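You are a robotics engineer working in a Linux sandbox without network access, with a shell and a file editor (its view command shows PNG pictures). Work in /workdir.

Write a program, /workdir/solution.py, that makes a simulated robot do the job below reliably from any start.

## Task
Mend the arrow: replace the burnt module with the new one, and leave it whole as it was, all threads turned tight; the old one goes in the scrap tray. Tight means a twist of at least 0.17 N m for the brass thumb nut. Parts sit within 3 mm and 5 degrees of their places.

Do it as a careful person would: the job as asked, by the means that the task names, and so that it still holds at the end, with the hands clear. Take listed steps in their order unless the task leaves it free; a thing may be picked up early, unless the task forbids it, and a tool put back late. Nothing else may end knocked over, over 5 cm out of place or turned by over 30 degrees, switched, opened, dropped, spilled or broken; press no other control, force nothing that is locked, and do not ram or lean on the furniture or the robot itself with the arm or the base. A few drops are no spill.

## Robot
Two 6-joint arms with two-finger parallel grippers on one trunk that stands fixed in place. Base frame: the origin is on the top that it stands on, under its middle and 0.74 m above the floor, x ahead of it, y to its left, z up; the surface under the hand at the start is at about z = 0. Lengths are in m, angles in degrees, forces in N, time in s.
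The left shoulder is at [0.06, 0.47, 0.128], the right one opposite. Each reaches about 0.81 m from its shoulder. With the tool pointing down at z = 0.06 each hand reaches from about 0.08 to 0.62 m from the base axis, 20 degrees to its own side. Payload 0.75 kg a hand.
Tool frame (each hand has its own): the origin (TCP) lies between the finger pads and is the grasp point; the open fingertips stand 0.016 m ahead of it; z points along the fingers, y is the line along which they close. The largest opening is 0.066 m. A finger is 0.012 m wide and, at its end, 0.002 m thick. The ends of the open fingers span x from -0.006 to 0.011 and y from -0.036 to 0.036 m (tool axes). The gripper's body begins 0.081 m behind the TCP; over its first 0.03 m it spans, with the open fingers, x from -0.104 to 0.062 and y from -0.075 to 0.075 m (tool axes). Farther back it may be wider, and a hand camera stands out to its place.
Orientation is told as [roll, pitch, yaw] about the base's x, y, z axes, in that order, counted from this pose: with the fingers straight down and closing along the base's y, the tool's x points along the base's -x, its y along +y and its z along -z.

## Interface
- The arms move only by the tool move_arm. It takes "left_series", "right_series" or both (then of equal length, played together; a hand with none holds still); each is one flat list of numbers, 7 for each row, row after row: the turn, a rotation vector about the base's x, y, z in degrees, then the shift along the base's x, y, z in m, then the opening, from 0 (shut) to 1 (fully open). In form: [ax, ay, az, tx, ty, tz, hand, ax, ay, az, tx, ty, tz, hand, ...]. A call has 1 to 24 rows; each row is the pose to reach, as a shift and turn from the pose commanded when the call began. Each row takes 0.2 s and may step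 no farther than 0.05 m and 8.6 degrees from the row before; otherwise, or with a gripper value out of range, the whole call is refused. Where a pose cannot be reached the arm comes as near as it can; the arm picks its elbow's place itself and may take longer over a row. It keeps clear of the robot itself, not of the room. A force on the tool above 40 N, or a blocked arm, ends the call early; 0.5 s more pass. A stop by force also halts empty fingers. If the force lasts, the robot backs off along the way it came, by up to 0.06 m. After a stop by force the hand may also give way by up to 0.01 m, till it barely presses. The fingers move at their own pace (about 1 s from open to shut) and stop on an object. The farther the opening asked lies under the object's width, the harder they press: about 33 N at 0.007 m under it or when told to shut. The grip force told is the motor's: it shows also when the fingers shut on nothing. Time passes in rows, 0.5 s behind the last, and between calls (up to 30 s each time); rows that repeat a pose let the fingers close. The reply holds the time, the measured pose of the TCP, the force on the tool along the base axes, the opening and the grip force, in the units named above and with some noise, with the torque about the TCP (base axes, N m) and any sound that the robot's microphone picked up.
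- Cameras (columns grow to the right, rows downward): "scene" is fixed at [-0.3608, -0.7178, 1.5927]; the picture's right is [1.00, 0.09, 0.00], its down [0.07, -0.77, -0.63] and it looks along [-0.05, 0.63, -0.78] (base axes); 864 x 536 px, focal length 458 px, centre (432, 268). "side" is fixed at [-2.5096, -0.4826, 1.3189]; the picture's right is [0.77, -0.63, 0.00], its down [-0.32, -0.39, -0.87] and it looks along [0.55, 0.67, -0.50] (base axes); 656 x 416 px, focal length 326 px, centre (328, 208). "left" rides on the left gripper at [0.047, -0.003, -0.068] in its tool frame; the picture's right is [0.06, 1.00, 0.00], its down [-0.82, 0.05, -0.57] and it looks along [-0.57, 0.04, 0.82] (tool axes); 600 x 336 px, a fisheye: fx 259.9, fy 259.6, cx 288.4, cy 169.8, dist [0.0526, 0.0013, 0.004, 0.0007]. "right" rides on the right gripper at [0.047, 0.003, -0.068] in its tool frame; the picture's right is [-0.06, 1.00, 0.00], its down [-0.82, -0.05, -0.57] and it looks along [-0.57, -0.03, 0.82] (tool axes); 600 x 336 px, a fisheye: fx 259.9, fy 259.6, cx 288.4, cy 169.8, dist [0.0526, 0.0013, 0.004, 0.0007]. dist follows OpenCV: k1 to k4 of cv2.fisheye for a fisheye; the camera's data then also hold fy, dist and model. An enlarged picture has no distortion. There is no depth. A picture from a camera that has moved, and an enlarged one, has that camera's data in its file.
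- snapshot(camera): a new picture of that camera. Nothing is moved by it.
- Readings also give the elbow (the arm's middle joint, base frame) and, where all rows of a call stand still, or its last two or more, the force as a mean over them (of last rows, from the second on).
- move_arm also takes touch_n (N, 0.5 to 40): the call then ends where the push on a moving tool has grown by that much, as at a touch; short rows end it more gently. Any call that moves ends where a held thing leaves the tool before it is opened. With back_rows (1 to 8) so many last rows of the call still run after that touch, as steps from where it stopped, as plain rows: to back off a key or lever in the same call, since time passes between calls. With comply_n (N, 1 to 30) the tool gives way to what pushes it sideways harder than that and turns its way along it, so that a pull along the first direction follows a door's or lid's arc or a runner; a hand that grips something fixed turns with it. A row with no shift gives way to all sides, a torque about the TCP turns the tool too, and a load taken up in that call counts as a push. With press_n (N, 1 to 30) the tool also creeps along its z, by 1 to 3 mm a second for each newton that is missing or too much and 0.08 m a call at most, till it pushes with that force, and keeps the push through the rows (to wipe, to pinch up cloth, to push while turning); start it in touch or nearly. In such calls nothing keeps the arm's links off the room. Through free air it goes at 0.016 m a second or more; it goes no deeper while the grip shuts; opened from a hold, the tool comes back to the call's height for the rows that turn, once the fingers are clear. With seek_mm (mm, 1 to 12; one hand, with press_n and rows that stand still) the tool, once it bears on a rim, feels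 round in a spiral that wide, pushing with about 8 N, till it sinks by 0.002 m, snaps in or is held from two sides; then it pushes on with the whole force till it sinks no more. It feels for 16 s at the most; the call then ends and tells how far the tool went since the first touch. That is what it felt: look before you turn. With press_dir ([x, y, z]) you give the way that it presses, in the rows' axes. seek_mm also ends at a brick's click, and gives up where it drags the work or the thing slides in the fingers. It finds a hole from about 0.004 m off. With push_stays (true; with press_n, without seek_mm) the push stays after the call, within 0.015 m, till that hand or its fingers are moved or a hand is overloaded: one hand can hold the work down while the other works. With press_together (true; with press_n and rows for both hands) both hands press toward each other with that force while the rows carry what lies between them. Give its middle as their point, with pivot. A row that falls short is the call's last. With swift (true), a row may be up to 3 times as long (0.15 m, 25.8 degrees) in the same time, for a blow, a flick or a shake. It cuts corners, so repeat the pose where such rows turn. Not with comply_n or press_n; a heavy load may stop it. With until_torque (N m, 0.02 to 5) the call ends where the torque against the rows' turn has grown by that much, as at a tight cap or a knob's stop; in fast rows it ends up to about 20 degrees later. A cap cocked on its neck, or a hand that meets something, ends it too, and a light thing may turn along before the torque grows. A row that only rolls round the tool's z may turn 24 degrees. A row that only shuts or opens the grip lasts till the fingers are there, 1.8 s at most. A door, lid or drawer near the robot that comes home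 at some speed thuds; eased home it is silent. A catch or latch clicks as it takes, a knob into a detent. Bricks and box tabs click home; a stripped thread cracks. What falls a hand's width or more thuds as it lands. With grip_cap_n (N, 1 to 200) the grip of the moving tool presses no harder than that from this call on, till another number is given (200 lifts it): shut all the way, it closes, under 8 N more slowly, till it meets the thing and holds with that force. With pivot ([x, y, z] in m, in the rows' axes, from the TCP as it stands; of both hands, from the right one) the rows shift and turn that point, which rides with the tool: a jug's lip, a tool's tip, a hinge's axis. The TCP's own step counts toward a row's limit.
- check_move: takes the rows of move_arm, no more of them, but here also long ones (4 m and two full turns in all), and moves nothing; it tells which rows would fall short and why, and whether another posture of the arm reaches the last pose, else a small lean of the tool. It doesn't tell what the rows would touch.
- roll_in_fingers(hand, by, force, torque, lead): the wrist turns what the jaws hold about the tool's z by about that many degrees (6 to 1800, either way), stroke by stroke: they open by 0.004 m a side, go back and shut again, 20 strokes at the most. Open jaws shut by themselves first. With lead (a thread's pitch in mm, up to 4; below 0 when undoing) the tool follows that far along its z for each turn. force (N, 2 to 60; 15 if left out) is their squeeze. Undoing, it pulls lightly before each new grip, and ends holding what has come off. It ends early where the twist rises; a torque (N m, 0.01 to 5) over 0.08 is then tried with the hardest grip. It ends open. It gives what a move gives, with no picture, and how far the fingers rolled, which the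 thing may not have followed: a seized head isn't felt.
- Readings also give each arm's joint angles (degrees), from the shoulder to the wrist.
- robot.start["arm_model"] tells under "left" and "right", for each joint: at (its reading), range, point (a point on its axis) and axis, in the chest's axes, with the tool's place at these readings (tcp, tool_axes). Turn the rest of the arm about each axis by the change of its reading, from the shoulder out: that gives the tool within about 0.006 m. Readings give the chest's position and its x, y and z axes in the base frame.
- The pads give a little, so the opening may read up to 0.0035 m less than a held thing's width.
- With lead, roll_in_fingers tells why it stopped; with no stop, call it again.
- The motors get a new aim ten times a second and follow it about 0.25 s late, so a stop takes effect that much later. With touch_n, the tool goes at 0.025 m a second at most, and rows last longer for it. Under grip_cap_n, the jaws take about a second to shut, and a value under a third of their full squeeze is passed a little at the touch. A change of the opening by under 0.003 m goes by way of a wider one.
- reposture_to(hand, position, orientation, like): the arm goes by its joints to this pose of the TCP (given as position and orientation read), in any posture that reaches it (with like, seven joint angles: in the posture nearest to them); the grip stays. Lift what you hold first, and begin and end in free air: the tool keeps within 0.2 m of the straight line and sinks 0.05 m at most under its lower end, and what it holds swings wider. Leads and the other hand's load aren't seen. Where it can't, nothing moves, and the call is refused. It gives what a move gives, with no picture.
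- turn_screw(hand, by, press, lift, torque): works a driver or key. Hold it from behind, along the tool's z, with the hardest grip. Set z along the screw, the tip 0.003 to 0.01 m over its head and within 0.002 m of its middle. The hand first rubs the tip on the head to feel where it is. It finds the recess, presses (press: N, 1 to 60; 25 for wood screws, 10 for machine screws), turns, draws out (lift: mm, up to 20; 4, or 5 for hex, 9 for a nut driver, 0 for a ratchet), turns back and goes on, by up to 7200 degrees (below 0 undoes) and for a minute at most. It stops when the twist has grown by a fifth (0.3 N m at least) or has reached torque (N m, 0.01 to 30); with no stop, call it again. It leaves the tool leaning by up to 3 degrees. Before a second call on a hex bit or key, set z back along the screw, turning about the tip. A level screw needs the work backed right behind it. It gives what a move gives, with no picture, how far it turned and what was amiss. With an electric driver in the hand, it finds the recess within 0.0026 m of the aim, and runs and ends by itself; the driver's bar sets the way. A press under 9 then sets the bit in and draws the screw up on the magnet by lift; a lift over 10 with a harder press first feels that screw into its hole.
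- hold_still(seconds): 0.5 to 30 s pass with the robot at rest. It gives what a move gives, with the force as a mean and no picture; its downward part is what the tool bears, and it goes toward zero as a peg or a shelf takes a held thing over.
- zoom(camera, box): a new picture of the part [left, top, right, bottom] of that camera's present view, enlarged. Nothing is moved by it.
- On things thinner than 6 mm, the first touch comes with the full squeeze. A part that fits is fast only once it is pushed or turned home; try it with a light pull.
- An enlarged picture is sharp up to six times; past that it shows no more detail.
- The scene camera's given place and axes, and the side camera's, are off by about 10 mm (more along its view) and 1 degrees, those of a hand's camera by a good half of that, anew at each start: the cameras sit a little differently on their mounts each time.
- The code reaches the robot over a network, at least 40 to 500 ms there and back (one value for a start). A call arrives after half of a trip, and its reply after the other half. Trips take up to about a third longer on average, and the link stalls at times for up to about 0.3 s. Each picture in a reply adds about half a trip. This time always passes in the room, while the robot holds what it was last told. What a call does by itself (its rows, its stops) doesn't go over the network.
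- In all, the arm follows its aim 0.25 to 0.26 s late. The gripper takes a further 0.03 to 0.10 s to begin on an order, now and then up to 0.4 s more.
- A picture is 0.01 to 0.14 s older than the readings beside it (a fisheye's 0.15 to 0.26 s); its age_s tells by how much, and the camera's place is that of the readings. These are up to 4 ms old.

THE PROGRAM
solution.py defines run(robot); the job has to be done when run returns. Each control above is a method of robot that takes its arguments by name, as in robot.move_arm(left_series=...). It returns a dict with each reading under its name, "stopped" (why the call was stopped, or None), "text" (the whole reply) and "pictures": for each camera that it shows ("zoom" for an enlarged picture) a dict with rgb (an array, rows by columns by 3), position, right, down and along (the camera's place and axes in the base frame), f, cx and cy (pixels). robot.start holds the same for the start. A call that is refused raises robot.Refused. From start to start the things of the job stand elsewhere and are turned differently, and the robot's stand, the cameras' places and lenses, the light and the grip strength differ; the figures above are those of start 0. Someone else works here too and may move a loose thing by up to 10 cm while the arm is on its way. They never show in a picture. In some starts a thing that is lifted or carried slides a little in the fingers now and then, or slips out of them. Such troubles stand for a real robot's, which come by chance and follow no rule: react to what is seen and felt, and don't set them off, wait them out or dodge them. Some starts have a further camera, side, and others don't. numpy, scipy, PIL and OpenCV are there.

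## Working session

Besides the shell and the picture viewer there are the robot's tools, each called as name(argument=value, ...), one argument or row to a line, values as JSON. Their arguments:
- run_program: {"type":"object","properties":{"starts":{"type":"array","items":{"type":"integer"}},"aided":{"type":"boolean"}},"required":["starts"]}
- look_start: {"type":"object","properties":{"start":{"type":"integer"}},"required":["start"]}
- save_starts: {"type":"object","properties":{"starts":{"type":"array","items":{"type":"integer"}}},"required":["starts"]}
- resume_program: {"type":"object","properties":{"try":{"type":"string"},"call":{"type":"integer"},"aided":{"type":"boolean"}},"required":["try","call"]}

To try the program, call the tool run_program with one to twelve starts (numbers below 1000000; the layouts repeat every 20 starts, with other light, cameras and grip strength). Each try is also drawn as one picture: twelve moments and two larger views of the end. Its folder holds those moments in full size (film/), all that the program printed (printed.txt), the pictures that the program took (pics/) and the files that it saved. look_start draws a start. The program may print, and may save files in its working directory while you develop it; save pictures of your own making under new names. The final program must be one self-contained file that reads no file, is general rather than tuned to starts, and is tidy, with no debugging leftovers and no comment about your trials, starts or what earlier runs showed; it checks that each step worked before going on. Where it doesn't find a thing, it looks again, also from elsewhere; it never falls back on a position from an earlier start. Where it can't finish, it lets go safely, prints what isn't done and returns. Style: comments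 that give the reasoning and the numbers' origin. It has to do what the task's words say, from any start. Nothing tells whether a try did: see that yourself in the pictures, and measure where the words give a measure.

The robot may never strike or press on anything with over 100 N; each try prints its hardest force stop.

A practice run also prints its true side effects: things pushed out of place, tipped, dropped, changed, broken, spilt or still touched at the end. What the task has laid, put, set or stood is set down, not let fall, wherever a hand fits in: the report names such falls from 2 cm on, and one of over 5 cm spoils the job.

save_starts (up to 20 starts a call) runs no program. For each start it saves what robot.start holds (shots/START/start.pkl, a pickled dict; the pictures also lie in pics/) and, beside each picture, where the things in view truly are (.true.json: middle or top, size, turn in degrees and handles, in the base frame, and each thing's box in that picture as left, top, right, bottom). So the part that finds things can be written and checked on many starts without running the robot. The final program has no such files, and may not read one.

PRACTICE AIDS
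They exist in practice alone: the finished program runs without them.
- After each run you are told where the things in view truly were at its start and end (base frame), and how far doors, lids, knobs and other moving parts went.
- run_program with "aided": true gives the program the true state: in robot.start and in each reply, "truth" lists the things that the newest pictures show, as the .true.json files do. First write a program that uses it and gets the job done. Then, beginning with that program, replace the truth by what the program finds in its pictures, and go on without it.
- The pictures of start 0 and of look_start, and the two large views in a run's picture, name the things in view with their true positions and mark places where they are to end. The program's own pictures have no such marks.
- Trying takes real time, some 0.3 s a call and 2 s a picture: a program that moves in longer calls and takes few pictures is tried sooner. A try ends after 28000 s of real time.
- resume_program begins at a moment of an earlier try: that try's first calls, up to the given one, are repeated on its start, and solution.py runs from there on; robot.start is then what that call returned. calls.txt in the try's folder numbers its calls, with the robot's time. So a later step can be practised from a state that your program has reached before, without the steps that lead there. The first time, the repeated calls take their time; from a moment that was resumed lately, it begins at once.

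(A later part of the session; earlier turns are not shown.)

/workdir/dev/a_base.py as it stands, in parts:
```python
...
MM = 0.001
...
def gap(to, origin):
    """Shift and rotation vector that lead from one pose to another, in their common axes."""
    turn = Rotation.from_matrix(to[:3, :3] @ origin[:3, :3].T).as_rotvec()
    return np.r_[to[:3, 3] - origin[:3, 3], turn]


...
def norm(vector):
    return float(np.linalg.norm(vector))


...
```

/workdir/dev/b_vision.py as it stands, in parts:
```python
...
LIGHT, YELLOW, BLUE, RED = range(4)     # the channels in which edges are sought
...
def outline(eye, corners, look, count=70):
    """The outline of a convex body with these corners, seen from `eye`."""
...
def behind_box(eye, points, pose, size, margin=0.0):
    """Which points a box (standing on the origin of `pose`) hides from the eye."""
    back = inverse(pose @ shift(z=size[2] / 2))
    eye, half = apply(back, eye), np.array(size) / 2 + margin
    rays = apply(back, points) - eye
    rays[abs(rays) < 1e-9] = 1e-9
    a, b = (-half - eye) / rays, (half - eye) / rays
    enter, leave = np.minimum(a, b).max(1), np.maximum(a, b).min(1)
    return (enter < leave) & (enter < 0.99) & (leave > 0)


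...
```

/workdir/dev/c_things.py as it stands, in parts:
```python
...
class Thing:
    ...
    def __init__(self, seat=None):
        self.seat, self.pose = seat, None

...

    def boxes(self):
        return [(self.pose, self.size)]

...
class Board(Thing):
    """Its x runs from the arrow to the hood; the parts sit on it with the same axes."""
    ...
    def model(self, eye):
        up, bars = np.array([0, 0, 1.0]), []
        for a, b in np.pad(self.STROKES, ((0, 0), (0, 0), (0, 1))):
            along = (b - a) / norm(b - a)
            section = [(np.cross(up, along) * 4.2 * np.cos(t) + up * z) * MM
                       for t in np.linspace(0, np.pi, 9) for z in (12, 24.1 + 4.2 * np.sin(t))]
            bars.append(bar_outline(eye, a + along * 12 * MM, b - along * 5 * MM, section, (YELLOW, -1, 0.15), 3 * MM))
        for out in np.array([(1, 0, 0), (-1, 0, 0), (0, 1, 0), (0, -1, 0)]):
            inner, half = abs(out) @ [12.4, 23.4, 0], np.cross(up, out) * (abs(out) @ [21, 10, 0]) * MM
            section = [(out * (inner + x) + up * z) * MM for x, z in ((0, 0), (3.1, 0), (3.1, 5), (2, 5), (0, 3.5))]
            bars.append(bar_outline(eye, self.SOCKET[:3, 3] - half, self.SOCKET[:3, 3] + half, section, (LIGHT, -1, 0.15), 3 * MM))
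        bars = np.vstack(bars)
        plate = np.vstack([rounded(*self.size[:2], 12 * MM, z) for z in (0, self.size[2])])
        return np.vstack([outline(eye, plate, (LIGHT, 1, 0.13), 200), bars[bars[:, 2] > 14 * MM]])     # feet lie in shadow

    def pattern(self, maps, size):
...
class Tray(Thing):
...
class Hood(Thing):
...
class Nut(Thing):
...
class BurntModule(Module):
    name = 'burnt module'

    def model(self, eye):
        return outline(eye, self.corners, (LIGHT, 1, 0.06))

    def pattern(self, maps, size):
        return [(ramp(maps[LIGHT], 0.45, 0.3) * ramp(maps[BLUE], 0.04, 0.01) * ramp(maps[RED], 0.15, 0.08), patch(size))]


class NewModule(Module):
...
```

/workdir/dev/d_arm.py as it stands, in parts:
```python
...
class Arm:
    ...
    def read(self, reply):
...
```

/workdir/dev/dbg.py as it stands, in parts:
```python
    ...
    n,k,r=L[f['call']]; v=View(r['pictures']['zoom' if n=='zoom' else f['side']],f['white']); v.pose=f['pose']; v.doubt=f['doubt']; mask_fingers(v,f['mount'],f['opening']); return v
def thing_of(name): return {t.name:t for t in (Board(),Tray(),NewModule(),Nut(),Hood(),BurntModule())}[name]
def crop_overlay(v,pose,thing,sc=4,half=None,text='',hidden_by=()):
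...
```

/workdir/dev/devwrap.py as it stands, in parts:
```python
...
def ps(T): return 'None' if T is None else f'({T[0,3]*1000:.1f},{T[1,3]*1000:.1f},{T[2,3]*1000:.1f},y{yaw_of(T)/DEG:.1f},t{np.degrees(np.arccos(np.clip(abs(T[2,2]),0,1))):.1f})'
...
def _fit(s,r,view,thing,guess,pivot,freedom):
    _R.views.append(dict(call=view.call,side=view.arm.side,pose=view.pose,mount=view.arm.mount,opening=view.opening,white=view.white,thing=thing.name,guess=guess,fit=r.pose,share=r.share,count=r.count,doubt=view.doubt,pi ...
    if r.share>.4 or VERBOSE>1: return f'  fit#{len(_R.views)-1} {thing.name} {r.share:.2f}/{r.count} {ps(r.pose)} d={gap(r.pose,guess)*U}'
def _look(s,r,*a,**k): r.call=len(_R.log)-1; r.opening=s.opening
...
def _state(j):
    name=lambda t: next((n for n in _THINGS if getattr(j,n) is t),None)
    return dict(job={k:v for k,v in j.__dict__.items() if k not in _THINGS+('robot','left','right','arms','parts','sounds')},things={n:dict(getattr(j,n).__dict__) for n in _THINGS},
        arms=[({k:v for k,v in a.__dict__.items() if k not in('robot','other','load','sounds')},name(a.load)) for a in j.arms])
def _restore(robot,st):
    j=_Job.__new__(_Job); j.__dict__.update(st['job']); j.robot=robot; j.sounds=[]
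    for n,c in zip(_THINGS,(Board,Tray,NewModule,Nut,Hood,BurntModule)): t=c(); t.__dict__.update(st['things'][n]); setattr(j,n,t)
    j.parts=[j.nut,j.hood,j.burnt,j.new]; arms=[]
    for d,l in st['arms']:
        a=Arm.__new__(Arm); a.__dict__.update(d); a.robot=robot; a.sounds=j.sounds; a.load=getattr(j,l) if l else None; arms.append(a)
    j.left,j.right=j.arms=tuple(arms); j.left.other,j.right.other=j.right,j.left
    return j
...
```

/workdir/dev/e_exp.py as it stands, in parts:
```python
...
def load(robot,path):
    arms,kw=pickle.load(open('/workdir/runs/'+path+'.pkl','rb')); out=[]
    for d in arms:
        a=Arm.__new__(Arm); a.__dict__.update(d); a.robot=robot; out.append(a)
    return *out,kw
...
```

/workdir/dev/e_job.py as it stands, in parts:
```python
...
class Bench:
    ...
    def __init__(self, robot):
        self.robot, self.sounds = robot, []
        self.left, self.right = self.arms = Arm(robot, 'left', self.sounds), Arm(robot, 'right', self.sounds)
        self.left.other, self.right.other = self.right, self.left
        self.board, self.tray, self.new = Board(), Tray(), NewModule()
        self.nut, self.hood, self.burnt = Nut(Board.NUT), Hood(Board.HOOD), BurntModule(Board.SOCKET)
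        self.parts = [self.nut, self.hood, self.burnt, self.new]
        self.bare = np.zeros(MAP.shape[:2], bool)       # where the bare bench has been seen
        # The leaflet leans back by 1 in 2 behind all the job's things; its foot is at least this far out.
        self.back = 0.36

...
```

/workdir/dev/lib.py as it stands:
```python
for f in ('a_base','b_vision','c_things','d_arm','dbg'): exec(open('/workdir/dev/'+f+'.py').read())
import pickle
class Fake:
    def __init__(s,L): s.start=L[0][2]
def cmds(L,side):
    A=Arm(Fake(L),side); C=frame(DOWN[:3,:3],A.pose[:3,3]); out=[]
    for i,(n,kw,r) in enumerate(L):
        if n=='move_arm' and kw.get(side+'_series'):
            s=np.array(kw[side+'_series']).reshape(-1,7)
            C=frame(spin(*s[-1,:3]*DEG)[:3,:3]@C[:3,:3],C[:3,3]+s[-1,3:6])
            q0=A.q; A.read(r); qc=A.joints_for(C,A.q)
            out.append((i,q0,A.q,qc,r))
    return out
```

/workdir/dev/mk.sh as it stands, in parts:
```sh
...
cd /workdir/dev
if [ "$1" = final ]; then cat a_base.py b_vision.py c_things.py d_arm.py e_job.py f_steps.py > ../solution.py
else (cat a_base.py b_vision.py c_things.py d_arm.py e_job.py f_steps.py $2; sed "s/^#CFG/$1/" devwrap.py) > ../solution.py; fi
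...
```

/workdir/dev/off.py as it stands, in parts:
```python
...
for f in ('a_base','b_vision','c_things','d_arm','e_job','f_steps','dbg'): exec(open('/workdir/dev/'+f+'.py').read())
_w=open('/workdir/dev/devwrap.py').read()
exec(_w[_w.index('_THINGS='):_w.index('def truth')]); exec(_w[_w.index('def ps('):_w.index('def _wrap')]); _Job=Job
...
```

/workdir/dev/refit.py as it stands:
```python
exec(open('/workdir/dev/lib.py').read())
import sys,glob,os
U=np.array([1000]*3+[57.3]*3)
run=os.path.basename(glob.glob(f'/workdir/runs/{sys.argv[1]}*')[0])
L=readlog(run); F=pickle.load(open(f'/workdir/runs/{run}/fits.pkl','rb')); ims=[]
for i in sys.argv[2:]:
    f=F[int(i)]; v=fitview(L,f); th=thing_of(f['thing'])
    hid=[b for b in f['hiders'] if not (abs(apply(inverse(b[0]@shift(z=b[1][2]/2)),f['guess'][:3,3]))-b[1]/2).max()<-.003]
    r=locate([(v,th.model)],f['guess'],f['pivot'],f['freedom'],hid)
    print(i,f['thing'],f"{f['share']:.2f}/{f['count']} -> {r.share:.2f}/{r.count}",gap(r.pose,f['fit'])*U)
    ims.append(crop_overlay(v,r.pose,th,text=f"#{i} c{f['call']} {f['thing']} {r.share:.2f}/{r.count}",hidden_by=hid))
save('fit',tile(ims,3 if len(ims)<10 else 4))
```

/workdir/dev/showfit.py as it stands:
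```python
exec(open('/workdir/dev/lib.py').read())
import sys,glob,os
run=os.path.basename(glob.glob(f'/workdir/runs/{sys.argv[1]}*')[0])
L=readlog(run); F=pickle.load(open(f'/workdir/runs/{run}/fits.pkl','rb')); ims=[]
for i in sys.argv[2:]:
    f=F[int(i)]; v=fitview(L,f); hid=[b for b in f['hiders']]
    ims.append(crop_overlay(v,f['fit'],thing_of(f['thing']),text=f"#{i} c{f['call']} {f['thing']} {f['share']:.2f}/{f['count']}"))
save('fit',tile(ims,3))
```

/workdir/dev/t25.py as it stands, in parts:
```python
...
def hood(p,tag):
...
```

View /workdir/pics/fit.png

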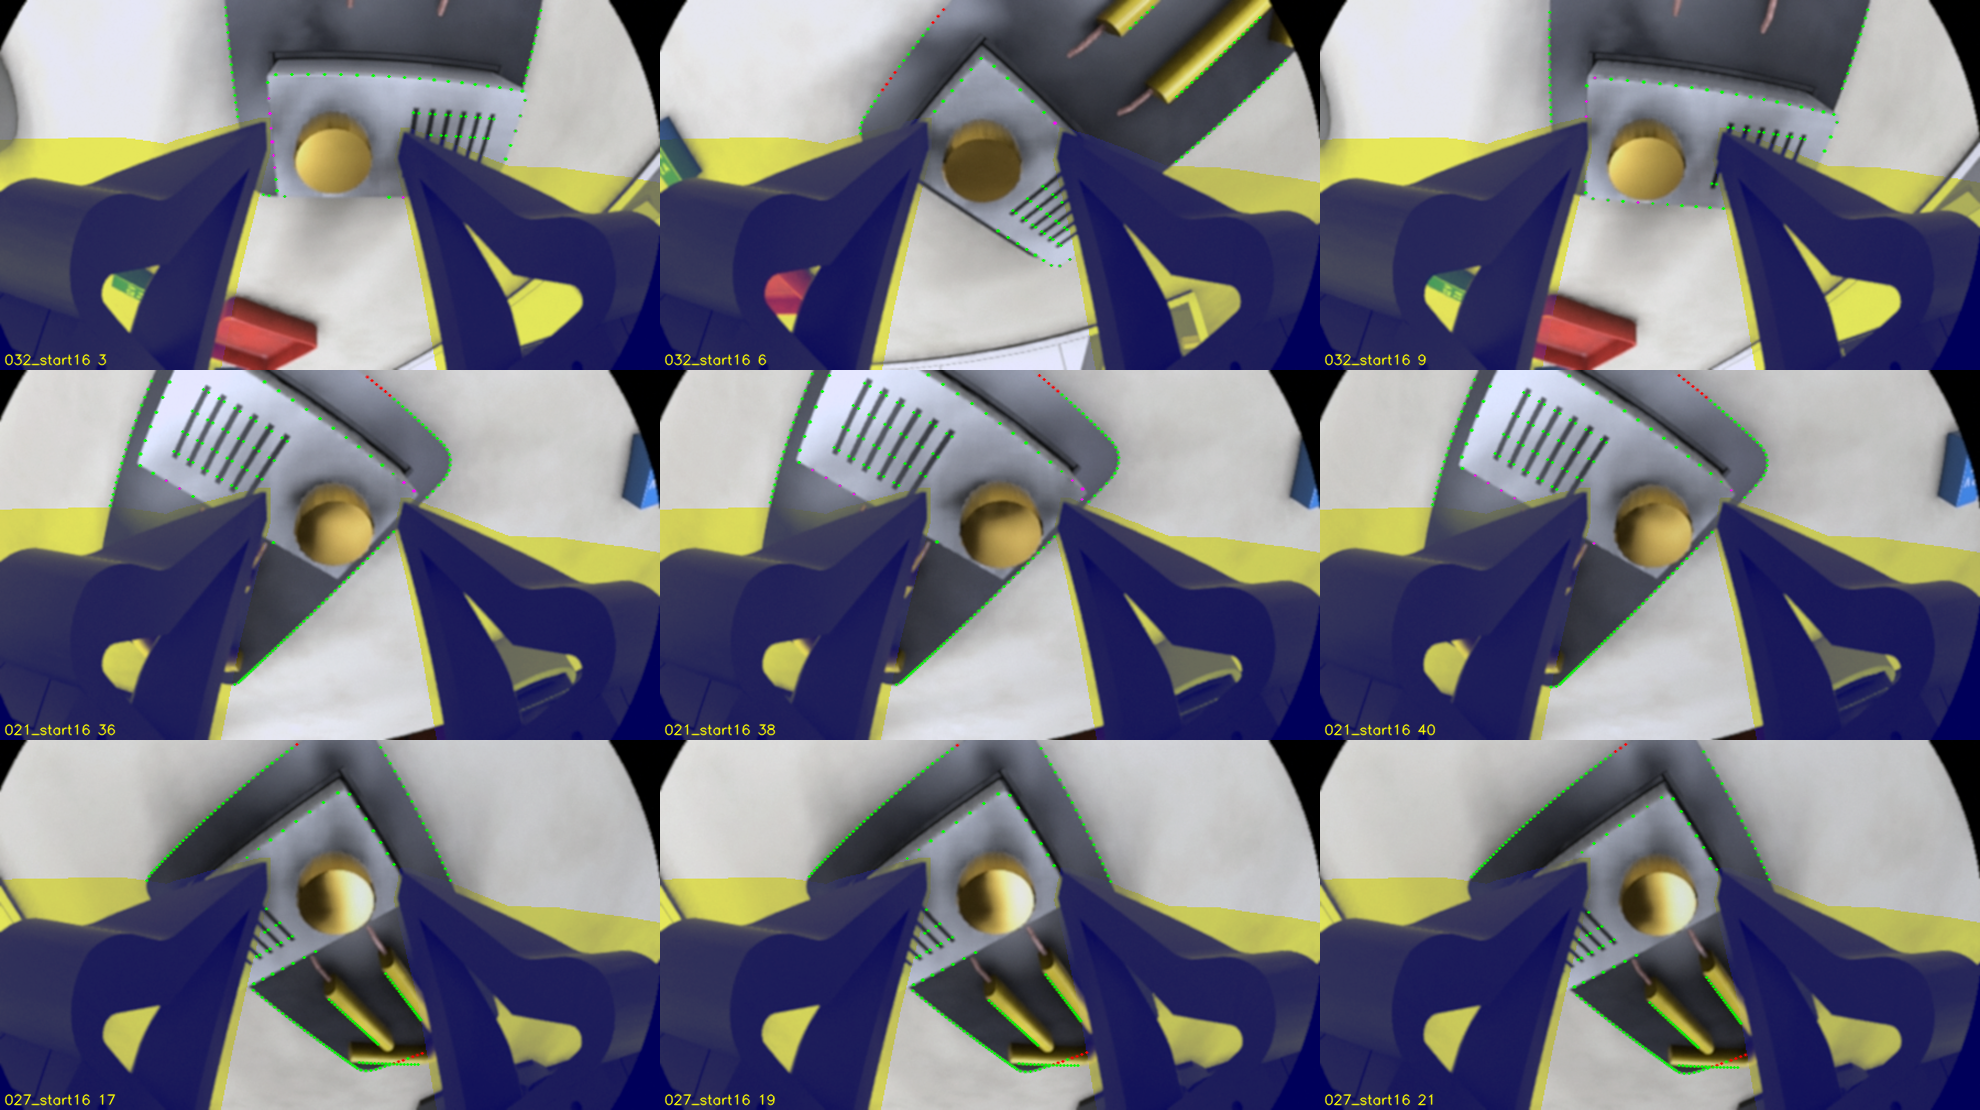

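```bash
cd /workdir/runs; grep -v "settle" 025_start16/printed.txt | cut -c1-200 | tail -75
```

```text
[16]   held True [ -5.14   0.22 -26.69] tilt 14.4 
[17] travel right (281.6,-20.2,57.1,y169.6,t14.4) miss [-0.65  1.84 -4.23  0.14  0.6   0.87] q [  56.   37.   69.   21.   81. -115.] sag [ 0.08 -0.53  0.95  0.4  -2.17  0.08] 
[18]   fit#5 new module 0.96/51 (279.0,-18.1,25.8,y80.4,t1.0) d=[-0.1   0.06  0.05  0.05  0.42 -0.28] 
[18]   held True [ -5.02   0.17 -26.67] tilt 13.9 
[21]   set_down 4.0 -> (280.8,-20.4,25.0,y169.8,t14.1) F [2.8 4.2 7.5] load (279.3,-20.0,-2.1,y79.6,t0.3) 
[25]   fit#6 new module 0.99/74 (279.6,-20.0,-2.0,y79.4,t0.1) d=[ 0.27 -0.03 -2.03 -0.03 -0.14 -0.14] 
[27] travel right (260.0,-446.5,220.0,y0.0,t0.0) miss [ 2.49  1.61  9.94  0.64 -1.64  0.93] q [  4. -31. 119.   7.  92.   6.] sag [ 0.32 -0.22  1.74 -0.26 -2.41  0.76] 
[28] travel left (279.5,-20.0,110.0,y0.1,t0.0) miss [ -4.87  -1.47 -12.87   1.33   0.28  -0.19] q [66. 41. 53.  2. 88. 69.] sag [-0.15 -1.08  0.55  0.13 -1.18 -0.01] 
[29]   fit#7 new module 1.00/70 (278.7,-17.1,-0.0,y79.4,t0.1) d=[-0.83  2.97 -0.03  0.08  0.02 -0.05] 
[29] FOUND new module (278.7,-17.1,-0.0,y79.4,t0.1) back 0.360 
[29] plan new module 1 places -> left (0.0,0.0,24.0,y90.0,t0.1) 
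[31] travel left (278.7,-17.1,55.0,y169.4,t0.0) miss [ 0.2   1.13 -0.11  0.04  0.09  0.12] q [  65.   40.   62.    2.   78. -123.] sag [-0.06 -0.92  0.23  0.13 -1.1  -0.01] 
[32]   fit#8 new module 1.00/70 (278.1,-17.5,0.5,y79.4,t0.1) d=[-0.58 -0.47  0.5  -0.05 -0.07  0.05] 
[34]   fit#9 new module 1.00/72 (278.5,-17.6,0.7,y79.1,t0.0) d=[ 0.38 -0.02  0.66 -0.03 -0.04 -0.32] 
[36]   fit#10 new module 1.00/73 (278.6,-17.5,0.7,y79.4,t0.1) d=[ 0.1   0.1   0.68 -0.05 -0.03  0.29] 
[37] GRIP new module left 0.0228 (278.1,-17.8,23.3,y169.3,t0.3) 
[39]   fit#11 new module 0.96/45 (278.0,-16.4,16.1,y79.1,t0.2) d=[-0.2  -0.45 -0.14 -0.11  0.14 -0.2 ] 
[39]   held True [ -0.2   -0.11 -22.73] tilt 0.3 
[41] travel left (275.3,95.0,55.4,y26.5,t0.1) miss [-0.05 -1.18  6.07 -0.59 -0.39 -0.06] q [60. 20. 95.  2. 64. 89.] sag [ 0.05 -0.4   0.06  0.06 -1.06 -0.08] 
[42]   fit#12 new module 1.00/47 (274.9,93.3,36.8,y-63.6,t1.8) d=[-0.4  -0.12 -2.   -0.89  1.85 -0.02] 
[42]   held True [ -0.61  -0.01 -24.72] tilt 1.8 
[42]   fit#13 sign 0.89/67 (228.6,155.6,0.2,y-63.8,t0.1) d=[ 0.1   0.24  0.15  0.03  0.08 -0.2 ] 
[44]   fit#14 new module 1.00/47 (274.9,95.1,30.6,y-64.1,t0.5) d=[-0.03  0.06 -0.08 -0.16  0.28  0.  ] 
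[44]   held True [ -0.61   0.05 -24.81] tilt 2.1 
[44]   fit#15 sign 0.91/69 (228.6,155.7,0.0,y-63.8,t0.1) d=[-0.    0.05  0.03  0.04  0.1  -0.05] 
[44]   aligned 18.7 [-0.33 -0.23 18.71 -0.33  0.12 -0.21] 
[45]   fit#16 new module 1.00/47 (274.9,95.1,30.6,y-64.0,t0.5) d=[-0.02 -0.01  0.03 -0.04  0.09  0.05] 
[45]   held True [ -0.63   0.05 -24.78] tilt 2.2 
[45]   fit#17 sign 0.91/69 (228.6,155.8,0.1,y-63.9,t0.1) d=[-0.07  0.16  0.07 -0.01  0.09 -0.01] 
[48]   fit#18 new module 1.00/47 (274.6,94.8,22.0,y-63.8,t0.4) d=[-0.07 -0.11  0.61  0.21 -0.43  0.02] 
[48]   held True [ -0.72  -0.01 -24.17] tilt 1.7 
[48]   fit#19 sign 0.93/55 (229.0,155.7,0.3,y-63.7,t0.1) d=[ 0.43 -0.12  0.33  0.06  0.06  0.16] 
[51]   fit#20 new module 1.00/47 (275.9,94.6,21.1,y-63.4,t0.7) d=[ 0.01  0.04 -0.2   0.    0.09 -0.01] 
[51]   held True [ -0.7    0.02 -24.37] tilt 1.8 
[51]   fit#21 sign 0.92/61 (228.7,155.6,0.1,y-63.9,t0.1) d=[-0.29 -0.08  0.14 -0.05  0.08 -0.21] 
[51]   aligned 9.0 [ 0.5   0.49  9.01  0.78 -0.25  0.53] 
[52]   HEARD snap
[52]   set_down 9.0 -> (274.9,95.0,37.4,y26.6,t2.5) F [-0.6  0.7 12. ] load (275.2,95.0,13.0,y-63.4,t0.7) 
[56]   fit#22 sign 0.91/118 (228.8,155.6,0.2,y-63.7,t0.1) d=[ 0.09 -0.04  0.24  0.1   0.01  0.16] 
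[56]   fit#23 new module 1.00/72 (276.0,95.3,12.4,y-63.3,t0.7) d=[ 0.49  0.4   0.27  0.2  -0.63  0.39] 
[56]   off_seat new module [-0.14  0.62  0.27  0.66 -0.1   0.39] 
[56] CHECKPOINT 4 fit_module [('arrow sig', [0.227, 0.154, 0.024], -64.0, 0), ('grey hood', [0.177, -0.04, 0.014], -64.0, 0), ('new modul', [0.273, 0.093, 0.022], -63.0, 0), ('brass thu', [0.158, 0.03
[56] ===== fit_hood
[57] travel left (179.3,-38.3,110.0,y26.6,t0.0) miss [-0.03 -1.62 -2.18  0.07  0.06 -0.22] q [ 76.  36.  59.   3.  85. 105.] sag [-0.05 -1.2   0.6   0.03 -1.19  0.06] 
[58]   fit#24 hood 0.99/158 (179.0,-38.1,-0.0,y-63.5,t0.0) d=[-0.3   0.2  -0.    0.03 -0.02 -0.36] 
[58] FOUND hood (179.0,-38.1,-0.0,y-63.5,t0.0) back 0.360 
[58] plan hood 1 places -> left (-0.0,0.0,28.0,y90.0,t0.0) 
[59] travel left (179.0,-38.1,64.0,y26.5,t0.0) miss [ 0.63 -0.2   2.82 -0.3  -0.31  0.11] q [ 76.  37.  66.   2.  77. 106.] sag [-0.05 -0.84  0.52  0.27 -1.1  -0.13] 
[60]   fit#25 hood 0.95/145 (179.0,-38.3,0.1,y-63.6,t0.1) d=[ 0.02 -0.18  0.12  0.03 -0.05 -0.07] 
[62]   fit#26 hood 0.93/142 (179.4,-38.1,0.5,y-63.6,t0.1) d=[ 0.44  0.2   0.46  0.01 -0.1   0.01] 
[64]   fit#27 hood 0.94/143 (179.3,-38.0,0.5,y-63.6,t0.1) d=[-0.04  0.18  0.49  0.06 -0.04  0.03] 
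[65] GRIP hood left 0.0472 (179.0,-36.6,25.7,y26.8,t0.6) 
[67]   fit#28 hood 0.95/126 (178.8,-35.4,14.0,y-63.2,t0.2) d=[-0.82  1.38 -0.09  0.04 -0.05  0.37] 
[67]   held True [ -0.51  -0.06 -25.3 ] tilt 0.5 
[68] travel left (262.6,88.2,84.4,y26.3,t0.6) miss [-0.09  0.21  6.02 -0.33 -0.12  0.18] q [62. 18. 92.  3. 70. 91.] sag [-0.02 -0.36 -0.24  0.17 -0.97 -0.07] 
[69]   fit#29 hood 0.96/127 (261.9,88.1,65.3,y-63.5,t0.4) d=[-0.13 -0.12  0.13 -0.15  0.14  0.04] 
[69]   held True [ -0.67  -0.11 -25.17] tilt 0.6 
[69]   fit#30 sign 0.92/95 (228.5,155.9,0.3,y-63.8,t0.0) d=[-0.34  0.32  0.3   0.02  0.03 -0.05] 
[71]   fit#31 hood 0.96/127 (261.8,87.9,60.2,y-63.7,t0.2) d=[ 0.   -0.03  0.01 -0.03 -0.02 -0.03] 
[71]   held True [ -0.68  -0.14 -25.16] tilt 0.7 
[71]   fit#32 sign 0.92/89 (228.2,156.0,0.3,y-63.8,t0.1) d=[-0.29  0.09  0.27  0.01  0.06 -0.  ] 
[71]   aligned 47.9 [ 0.88 -0.02 47.94 -0.17  0.02  0.12] 
[72]   fit#33 hood 0.96/127 (261.8,87.8,60.2,y-63.7,t0.2) d=[-0.01 -0.01  0.01 -0.03  0.01  0.02] 
[72]   held True [ -0.7   -0.15 -25.15] tilt 0.7 
[72]   fit#34 sign 0.92/89 (228.2,155.9,0.3,y-63.8,t0.1) d=[ 0.02 -0.03  0.32  0.02  0.05  0.01] 
[84]   fit#35 hood 0.90/119 (262.1,88.7,25.6,y-63.4,t0.5) d=[ 0.03  0.01 -0.    0.06 -0.05 -0.05] 
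[84]   held True [ -0.67  -0.16 -25.15] tilt 0.7 
[84]   fit#36 sign 0.90/64 (228.6,155.4,0.3,y-63.7,t0.1) d=[ 0.4  -0.5   0.29 -0.04  0.09  0.08] 
[84]   aligned 13.3 [-0.36  0.34 13.32  0.53  0.16  0.27] 
[85]   set_down 13.3 -> (262.6,88.9,37.7,y26.5,t0.7) F [ 1.  -2.4  6.3] load (262.2,88.7,12.6,y-63.5,t0.5) 
[86]   press left 6 -> (262.6,89.0,37.4,y26.5,t0.7) F [ 1.1 -4.3  7.6] other [-0.3  0.3 -0.6] 
[90]   fit#37 sign 0.92/102 (228.5,155.8,0.3,y-63.8,t0.1) d=[-0.17  0.4   0.28 -0.    0.06 -0.06] 
[90]   fit#38 hood 0.95/138 (261.5,89.0,12.4,y-63.6,t0.1) d=[-0.16  0.48  0.12 -0.11 -0.07  0.2 ] 
[90]   off_seat hood [-0.5   0.07  0.12  0.02 -0.13  0.2 ] 
[90] CHECKPOINT 5 fit_hood [('arrow sig', [0.227, 0.154, 0.024], -64.0, 0), ('grey hood', [0.26, 0.087, 0.026], -64.0, 0), ('new modul', [0.273, 0.093, 0.022], -63.0, 0), ('brass thu', [0.158, 0.037, 
```

```bash
cd /workdir/runs; grep -v "settle" 027_start16/printed.txt | cut -c1-200 | head -60
```

```text
[0] ===== fit_nut
[1] travel left (159.5,40.5,110.0,y26.3,t0.0) miss [-1.58 -2.04  0.54 -0.22 -0.22 -0.29] q [ 77.  19.  87.   2.  74. 106.] sag [-0.36 -0.59  0.45  0.3  -1.3  -0.24] 
[2]   fit#0 thumb nut 0.82/66 (159.6,38.9,-1.6,y-135.2,t0.1) d=[ 0.11 -1.64 -1.64 -0.1   0.06  0.21] 
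[2] FOUND thumb nut (159.6,38.9,-1.6,y-135.2,t0.1) back 0.360 
[2] plan thumb nut 8 places -> left (0.0,0.0,20.0,y-0.0,t0.1) 
[4] travel left (159.6,38.9,48.4,y-135.2,t0.0) miss [ 2.65  1.55 -0.58 -0.12  0.38  0.22] q [ 76.  23.  93.   3.  64. -57.] sag [ 0.21 -0.47  0.13 -0.04 -1.08 -0.07] 
[5]   fit#1 thumb nut 0.80/64 (159.4,37.8,-0.6,y-135.8,t0.0) d=[-0.23 -1.12 -0.56  0.   -0.01 -0.61] 
[7]   fit#2 thumb nut 0.80/65 (159.3,37.8,-0.6,y-134.1,t0.0) d=[-0.16  0.02 -0.56  0.01 -0.03  1.7 ] 
[10]   fit#3 thumb nut 0.80/65 (159.1,37.8,-0.3,y-134.5,t0.1) d=[-0.17 -0.02 -0.26 -0.02 -0.05 -0.32] 
[11] GRIP thumb nut left 0.0238 (159.6,37.2,18.5,y-134.0,t0.3) 
[13]   fit#4 thumb nut 0.88/45 (159.4,38.1,17.9,y-134.5,t0.3) d=[ 0.33 -0.57  0.24 -0.03 -0.01  0.  ] 
[13]   held True [  0.1   -0.25 -18.48] tilt 0.2 
[15] travel left (239.1,77.5,80.9,y77.4,t0.3) miss [ 1.44 -0.96  1.67 -0.38 -0.47 -0.65] q [ 65.  19.  93.   2.  68. 144.] sag [ 0.12 -0.64  0.4   0.05 -1.25  0.53] 
[16]   fit#5 thumb nut 0.86/44 (240.4,76.5,64.5,y76.3,t0.6) d=[-0.51  0.09  0.36  0.77 -0.09  0.01] 
[16]   held True [  0.07   0.27 -18.11] tilt 0.8 
[16]   fit#6 sign 0.99/129 (228.3,155.1,-0.1,y-63.6,t0.4) d=[-0.21 -0.79 -0.12 -0.34  0.23  0.13] 
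[16]   aligned 18.0 [ 0.95  0.55 18.    0.97  0.33 -0.77] 
[17]   fit#7 thumb nut 0.87/45 (240.4,76.9,64.2,y76.3,t1.0) d=[ 0.    0.34 -0.36  0.49 -0.01  0.01] 
[17]   held True [  0.41   0.34 -18.47] tilt 1.3 
[17]   fit#8 sign 0.99/129 (228.3,155.0,-0.1,y-63.6,t0.4) d=[-0.05 -0.1  -0.14 -0.3   0.24  0.02] 
[20]   fit#9 thumb nut 0.88/46 (239.4,77.6,50.5,y77.2,t0.0) d=[-0.11  0.09 -0.24 -0.06  0.14  0.01] 
[20]   held True [  0.48   0.47 -18.71] tilt 1.2 
[20]   fit#10 sign 0.98/126 (228.2,155.3,0.2,y-63.6,t0.4) d=[-0.11  0.3   0.2  -0.22  0.28 -0.01] 
[20]   aligned 3.9 [-0.29  0.27  3.87  0.34  0.11  0.1 ] 
[22]   set_down 3.9 -> (239.9,77.9,64.2,y77.8,t1.4) F [ 0.8 -1.7 13. ] load (239.5,78.0,45.5,y77.3,t0.2) 
[23]   roll -290 -> (239.6,77.5,62.6,y148.6,t1.5) J6 -144.8 lead -0.21 F [ 1.  -2.1 10.3] T [0.22 0.14 0.1 ] op 0.0234 
[28]   fit#11 sign 0.96/160 (228.7,155.3,0.1,y-63.6,t0.4) d=[ 0.5  -0.08  0.08 -0.3   0.32  0.03] 
[28]   fit#12 thumb nut 0.85/69 (239.7,77.3,45.5,y-63.6,t0.5) d=[-0.2   0.08 -0.54 -0.1  -0.05  0.  ] 
[28]   off_seat thumb nut [-0.16 -0.14 -0.54 -0.   -0.11 -0.  ] 
[37] GRIP thumb nut left 0.0241 (240.0,77.3,65.1,y77.1,t0.5) 
[37]   nut height 5.06 board (228.7,155.3,0.1,y-63.6,t0.4) 
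[38]   roll -289 -> (239.4,77.4,64.7,y148.3,t0.4) J6 -144.4 lead -0.47 F [-2.2  5.5  0.6] T [ 0.01 -0.04  0.13] op 0.0241 
[43]   fit#13 sign 0.96/158 (228.7,155.0,0.3,y-63.5,t0.4) d=[-0.08 -0.26  0.35 -0.29  0.3   0.04] 
[43]   fit#14 thumb nut 0.90/73 (239.7,76.9,45.3,y-63.5,t0.4) d=[-0.2  -0.05 -0.42  0.02 -0.01 -0.  ] 
[43]   off_seat thumb nut [-0.05 -0.2  -0.43  0.02  0.01  0.  ] 
[49] GRIP thumb nut left 0.0238 (239.8,78.2,64.1,y77.7,t0.2) 
[49]   nut height 4.63 board (228.7,155.0,0.3,y-63.5,t0.4) 
[50]   roll -290 -> (238.6,78.0,63.7,y147.8,t0.6) J6 -144.9 lead -0.36 F [-1.8  2.5  0.4] T [0.17 0.01 0.1 ] op 0.0238 
[55]   fit#15 sign 0.96/159 (228.4,155.7,-0.0,y-63.8,t0.5) d=[-0.33  0.6  -0.03 -0.32  0.35 -0.22] 
[55]   fit#16 thumb nut 0.84/68 (239.2,77.5,44.2,y-63.8,t0.5) d=[-0.2  -0.08 -0.76 -0.01 -0.02 -0.  ] 
[55]   off_seat thumb nut [-0.02 -0.21 -0.76  0.02 -0.01 -0.  ] 
[57] GRIP thumb nut left 0.0238 (239.3,78.0,64.1,y77.5,t0.3) 
[57]   nut height 3.88 board (228.4,155.7,-0.0,y-63.8,t0.5) 
[58]   roll -290 -> (238.6,77.8,63.4,y147.9,t0.4) J6 -144.6 lead -0.20 F [-1.   1.8  0.6] T [-0.05 -0.09  0.15] op 0.0238 
[63]   fit#17 sign 0.96/159 (228.0,156.0,-0.0,y-63.9,t0.4) d=[-0.38  0.28 -0.03 -0.28  0.35 -0.13] 
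[63]   fit#18 thumb nut 0.86/70 (238.6,77.8,43.3,y-63.9,t0.4) d=[-0.22 -0.06 -0.85  0.01 -0.01  0.  ] 
[63]   off_seat thumb nut [-0.05 -0.21 -0.85  0.01  0.01  0.  ] 
[64] GRIP thumb nut left 0.0241 (239.2,77.5,63.7,y77.2,t0.2) 
[64]   nut height 3.02 board (228.0,156.0,-0.0,y-63.9,t0.4) 
[65]   roll -290 -> (239.4,77.7,63.3,y147.8,t0.3) J6 -144.8 lead -0.09 F [-0.4  0.4  0.1] T [ 0.12 -0.06  0.17] op 0.0241 
[70]   fit#19 sign 0.95/158 (228.2,155.9,-0.0,y-63.8,t0.5) d=[ 0.15 -0.09 -0.01 -0.32  0.37  0.09] 
[70]   fit#20 thumb nut 0.84/68 (238.9,77.7,42.6,y-63.8,t0.5) d=[-0.21 -0.08 -0.74 -0.01  0.02 -0.  ] 
[70]   off_seat thumb nut [-0.02 -0.22 -0.74 -0.02 -0.   -0.  ] 
[71] GRIP thumb nut left 0.0234 (239.8,76.6,63.6,y77.3,t0.2) 
[71]   nut height 2.28 board (228.2,155.9,-0.0,y-63.8,t0.5) 
[72]   roll -290 -> (239.6,77.7,62.9,y148.1,t0.3) J6 -144.5 lead -0.33 F [-1.6  2.6  1.1] T [-0.21 -0.07  0.12] op 0.0234 
[77]   fit#21 sign 0.94/156 (228.0,155.9,-0.1,y-63.9,t0.5) d=[-0.28 -0.04 -0.12 -0.37  0.34 -0.1 ] 
[77]   fit#22 thumb nut 0.84/68 (238.6,77.8,41.7,y-63.9,t0.5) d=[-0.18 -0.08 -0.85  0.01  0.01 -0.  ] 
[77]   off_seat thumb nut [-0.01 -0.19 -0.85 -0.01  0.01 -0.  ] 
[79] GRIP thumb nut left 0.0238 (238.7,78.8,61.2,y77.4,t0.4) 
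```

```bash
cd /workdir/dev; python3 - <<'EOF'
import re
def sub(f,a,b):
    s=open(f).read(); assert s.count(a)==1,(f,a,s.count(a)); open(f,'w').write(s.replace(a,b))
sub('b_vision.py','''    """Which points a box (standing on the origin of `pose`) hides from the eye."""''','''    """Which points a box (standing on the origin of `pose`) hides from the eye; not those on its near faces."""''')
sub('b_vision.py','return (enter < leave) & (enter < 0.99) & (leave > 0)','return (enter < leave) & (leave > 0) & ((1 - enter) * np.linalg.norm(rays, axis=1) > 4 * MM)')
sub('c_things.py','''    def boxes(self):
        """The plate, the socket's frame, the stud and the strokes."""''','''    def __init__(self, hood):
        super().__init__()
        self.hood = hood

    def boxes(self):
        """The plate, the socket's frame, the stud and the strokes."""''')
sub('c_things.py','''        return np.vstack([outline(eye, plate, (LIGHT, 1, 0.13), 200), bars[bars[:, 2] > 14 * MM]])     # feet lie in shadow
''','''        rows = [outline(eye, plate, (LIGHT, 1, 0.13), 200), bars[bars[:, 2] > 14 * MM]]      # the feet lie in shadow
        if self.hood.seat is not None and norm(eye - self.NUT[:3, 3]) < 0.15:
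            # From near by, the plate may show two parallel sides and no more; the hood fixes the rest.
            rows.append(self.hood.model(eye - self.HOOD[:3, 3]) + np.pad(self.HOOD[:3, 3], (0, 9)))
        return np.vstack(rows)
''')
sub('c_things.py','''    name = 'burnt module'

    def model(self, eye):
        return outline(eye, self.corners, (LIGHT, 1, 0.06))
''','''    name, scrapped = 'burnt module', False

    def model(self, eye):
        """Its outline: the bench and the board are lighter than it, and the tray is redder."""
        return outline(eye, self.corners, (RED if self.scrapped else LIGHT, 1, 0.06))
''')
sub('e_job.py','''        self.board, self.tray, self.new = Board(), Tray(), NewModule()
        self.nut, self.hood, self.burnt = Nut(Board.NUT), Hood(Board.HOOD), BurntModule(Board.SOCKET)
''','''        self.nut, self.hood, self.burnt = Nut(Board.NUT), Hood(Board.HOOD), BurntModule(Board.SOCKET)
        self.board, self.tray, self.new = Board(self.hood), Tray(), NewModule()
''')
sub('devwrap.py','''(Board,Tray,NewModule,Nut,Hood,BurntModule)): t=c(); t.__dict__.update(st['things'][n]); setattr(j,n,t)''','''(Board,Tray,NewModule,Nut,Hood,BurntModule)): t=c.__new__(c); t.__dict__.update(st['things'][n]); setattr(j,n,t)
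    j.board.hood=j.hood''')
sub('devwrap.py',"things={n:dict(getattr(j,n).__dict__) for n in _THINGS}","things={n:{k:v for k,v in getattr(j,n).__dict__.items() if k!='hood'} for n in _THINGS}")
sub('devwrap.py',"thing=thing.name,guess=guess","thing=thing.name,hooded=s.hood.seat is not None,attrs={k:v for k,v in thing.__dict__.items() if k in('scrapped',)},guess=guess")
sub('devwrap.py',"{ps(r.pose)} d={gap(r.pose,guess)*U}'","{ps(r.pose)} d={gap(r.pose,guess)*U} s={np.sqrt(np.linalg.eigvalsh(r.covariance[:3,:3]).max())*1000:.1f}'")
sub('dbg.py',"def thing_of(name): return {t.name:t for t in (Board(),Tray(),NewModule(),Nut(),Hood(),BurntModule())}[name]","""def thing_of(f):
    t={t.name:t for t in (Board(Hood(Board.HOOD if f.get('hooded',True) else None)),Tray(),NewModule(),Nut(),Hood(),BurntModule())}[f['thing']]; t.__dict__.update(f.get('attrs',{})); return t""")
EOF
sed -i "s/thing_of(f\['thing'\])/thing_of(f)/" showfit.py refit.py
python3 refit.py 032 0 1 2 3 6 9; python3 refit.py 021 0 1 2 3 4 5 6 7 8 9; python3 - <<'EOF'
import pickle
F=pickle.load(open('/workdir/runs/024_start16/fits.pkl','rb'))
print([(i,f['thing'],round(f['share'],2)) for i,f in enumerate(F)])
EOF
```

```text
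0 sign 0.97/178 -> 0.98/324 [-0.06 -0.02  0.09  0.   -0.06 -0.02]
1 sign 1.00/65 -> 0.97/183 [-0.17 -0.17 -0.26  0.07 -0.32  0.11]
2 sign 1.00/52 -> 0.95/164 [-0.25 -0.04 -0.25 -0.07 -0.27  0.17]
3 sign 1.00/28 -> 0.90/110 [-0.1   0.28 -0.12  0.01 -0.09 -0.07]
6 sign 0.92/87 -> 0.92/161 [ 0.04  0.12 -0.12 -0.08 -0.09 -0.11]
9 sign 1.00/25 -> 0.80/106 [ 2.15 -6.28 -0.03  0.16 -0.12  0.08]
0 sign 0.18/29 -> 0.18/29 [0. 0. 0. 0. 0. 0.]
1 sign 0.15/23 -> 0.15/23 [0. 0. 0. 0. 0. 0.]
2 sign 0.96/129 -> 0.96/129 [0. 0. 0. 0. 0. 0.]
3 sign 0.97/153 -> 0.97/153 [0. 0. 0. 0. 0. 0.]
4 sign 0.82/129 -> 0.82/129 [0. 0. 0. 0. 0. 0.]
5 sign 0.99/167 -> 0.99/167 [0. 0. 0. 0. 0. 0.]
6 sign 0.99/147 -> 0.99/257 [-0.2   0.39 -0.1  -0.13 -0.19 -0.12]
7 sign 0.88/174 -> 0.88/174 [ 0.02  0.02 -0.04  0.02  0.01  0.02]
8 sign 0.95/208 -> 0.97/326 [-0.06  0.09 -0.33  0.28 -0.11 -0.11]
9 sign 1.00/149 -> 1.00/149 [ 0.   -0.01  0.    0.    0.    0.  ]
[(0, 'sign', np.float64(0.91)), (1, 'sign', np.float64(0.92)), (2, 'sign', np.float64(0.91)), (3, 'sign', np.float64(0.88)), (4, 'sign', np.float64(0.9)), (5, 'sign', np.float64(0.98)), (6, 'burnt module', np.float64(0.65)), (7, 'burnt module', np.float64(0.67)), (8, 'scrap tray', np.float64(0.91)), (9, 'burnt module', np.float64(0.98)), (10, 'burnt module', np.float64(0.57)), (11, 'burnt module', np.float64(0.67)), (12, 'burnt module', np.float64(0.57)), (13, 'burnt module', np.float64(0.67)), (14, 'new module', np.float64(1.0)), (15, 'new module', np.float64(0.78)), (16, 'new module', np.float64(0.93)), (17, 'new module', np.float64(0.8)), (18, 'new module', np.float64(0.76)), (19, 'new module', np.float64(0.79)), (20, 'new module', np.float64(0.69)), (21, 'new module', np.float64(0.7)), (22, 'new module', np.float64(0.47)), (23, 'new module', np.float64(0.65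)), (24, 'sign', np.float64(0.94)), (25, 'new module', np.float64(0.71)), (26, 'new module', np.float64(0.71)), (27, 'sign', np.float64(0.91)), (28, 'new module', np.float64(0.73)), (29, 'new module', np.float64(0.73)), (30, 'sign', np.float64(0.9)), (31, 'new module', np.float64(0.72)), (32, 'new module', np.float64(0.7)), (33, 'sign', np.float64(0.94)), (34, 'sign', np.float64(0.91)), (35, 'new module', np.float64(0.89)), (36, 'new module', np.float64(1.0)), (37, 'new module', np.float64(0.95)), (38, 'new module', np.float64(0.9)), (39, 'new module', np.float64(0.88)), (40, 'new module', np.float64(0.84)), (41, 'new module', np.float64(0.8)), (42, 'new module', np.float64(0.82)), (43, 'new module', np.float64(0.8)), (44, 'sign', np.float64(0.51)), (45, 'sign', np.float64(0.49)), (46, 'sign', np.float64(0.97)), (47, 'new module', np.float64(0.8)), (48, 'new module', np.float64(0.86)), (49, 'sign', np.float64(0.9)), (50, 'new module', np.float64(0.86)), (51, 'sign', np.float64(0.91)), (52, 'new module', np.float64(0.84)), (53, 'new module', np.float64(0.82)), (54, 'sign', np.float64(0.92)), (55, 'new module', np.float64(0.84)), (56, 'new module', np.float64(0.84)), (57, 'sign', np.float64(0.93)), (58, 'new module', np.float64(0.84)), (59, 'new module', np.float64(0.89)), (60, 'sign', np.float64(0.96)), (61, 'sign', np.float64(0.94)), (62, 'new module', np.float64(1.0)), (63, 'new module', np.float64(1.0)), (64, 'new module', np.float64(0.9)), (65, 'new module', np.float64(0.9)), (66, 'new module', np.float64(0.88)), (67, 'new module', np.float64(0.82)), (68, 'new module', np.float64(0.82)), (69, 'new module', np.float64(0.84)), (70, 'new module', np.float64(0.84)), (71, 'sign', np.float64(0.69)), (72, 'sign', np.float64(0.49)), (73, 'new module', np.float64(0.82)), (74,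 'new module', np.float64(0.82)), (75, 'sign', np.float64(0.57)), (76, 'sign', np.float64(0.56)), (77, 'sign', np.float64(0.97)), (78, 'new module', np.float64(0.8)), (79, 'new module', np.float64(0.86)), (80, 'sign', np.float64(0.92)), (81, 'new module', np.float64(0.91)), (82, 'sign', np.float64(0.91)), (83, 'new module', np.float64(0.91)), (84, 'sign', np.float64(0.91)), (85, 'new module', np.float64(0.91)), (86, 'sign', np.float64(0.97)), (87, 'sign', np.float64(0.93)), (88, 'new module', np.float64(1.0)), (89, 'new module', np.float64(1.0)), (90, 'new module', np.float64(0.9)), (91, 'new module', np.float64(0.9)), (92, 'new module', np.float64(0.89)), (93, 'new module', np.float64(0.82)), (94, 'new module', np.float64(0.87)), (95, 'new module', np.float64(0.91)), (96, 'sign', np.float64(0.9)), (97, 'new module', np.float64(0.93)), (98, 'sign', np.float64(0.9)), (99, 'new module', np.float64(0.95)), (100, 'sign', np.float64(0.95)), (101, 'new module', np.float64(0.93)), (102, 'sign', np.float64(0.95)), (103, 'new module', np.float64(0.98)), (104, 'sign', np.float64(0.94)), (105, 'sign', np.float64(0.93)), (106, 'new module', np.float64(1.0)), (107, 'new module', np.float64(1.0)), (108, 'new module', np.float64(0.96)), (109, 'new module', np.float64(0.9)), (110, 'new module', np.float64(0.89)), (111, 'new module', np.float64(0.82)), (112, 'new module', np.float64(0.91)), (113, 'new module', np.float64(0.91)), (114, 'sign', np.float64(0.91)), (115, 'new module', np.float64(0.91)), (116, 'sign', np.float64(0.9)), (117, 'new module', np.float64(0.91)), (118, 'sign', np.float64(0.9)), (119, 'new module', np.float64(0.9)), (120, 'sign', np.float64(0.94)), (121, 'new module', np.float64(0.95)), (122, 'sign', np.float64(0.94)), (123, 'sign', np.float64(0.93)), (124, 'new module',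 np.float64(1.0)), (125, 'new module', np.float64(1.0)), (126, 'new module', np.float64(0.93)), (127, 'new module', np.float64(0.9)), (128, 'new module', np.float64(0.88)), (129, 'new module', np.float64(0.81)), (130, 'new module', np.float64(0.81)), (131, 'new module', np.float64(0.81)), (132, 'new module', np.float64(0.82)), (133, 'sign', np.float64(0.52)), (134, 'sign', np.float64(0.46)), (135, 'sign', np.float64(0.98))]
```

```bash
cd /workdir/dev; sed 's/th=thing_of(f)/th=thing_of(f); th.scrapped=int(i)>=10/' refit.py > t41.py; python3 t41.py 024 6 7 9 10 11 12
```

```text
6 burnt module 0.65/31 -> 0.65/31 [0. 0. 0. 0. 0. 0.]
7 burnt module 0.67/32 -> 0.67/32 [0. 0. 0. 0. 0. 0.]
9 burnt module 0.98/48 -> 0.98/48 [0. 0. 0. 0. 0. 0.]
10 burnt module 0.57/40 -> 1.00/70 [-0.26  0.34  1.17 -0.13 -0.09 -0.05]
11 burnt module 0.67/47 -> 1.00/70 [  1.38  -3.54   5.38 -18.36 -11.35  -2.16]
12 burnt module 0.57/40 -> 1.00/70 [-0.28  0.36  1.2  -0.14 -0.1  -0.07]
```

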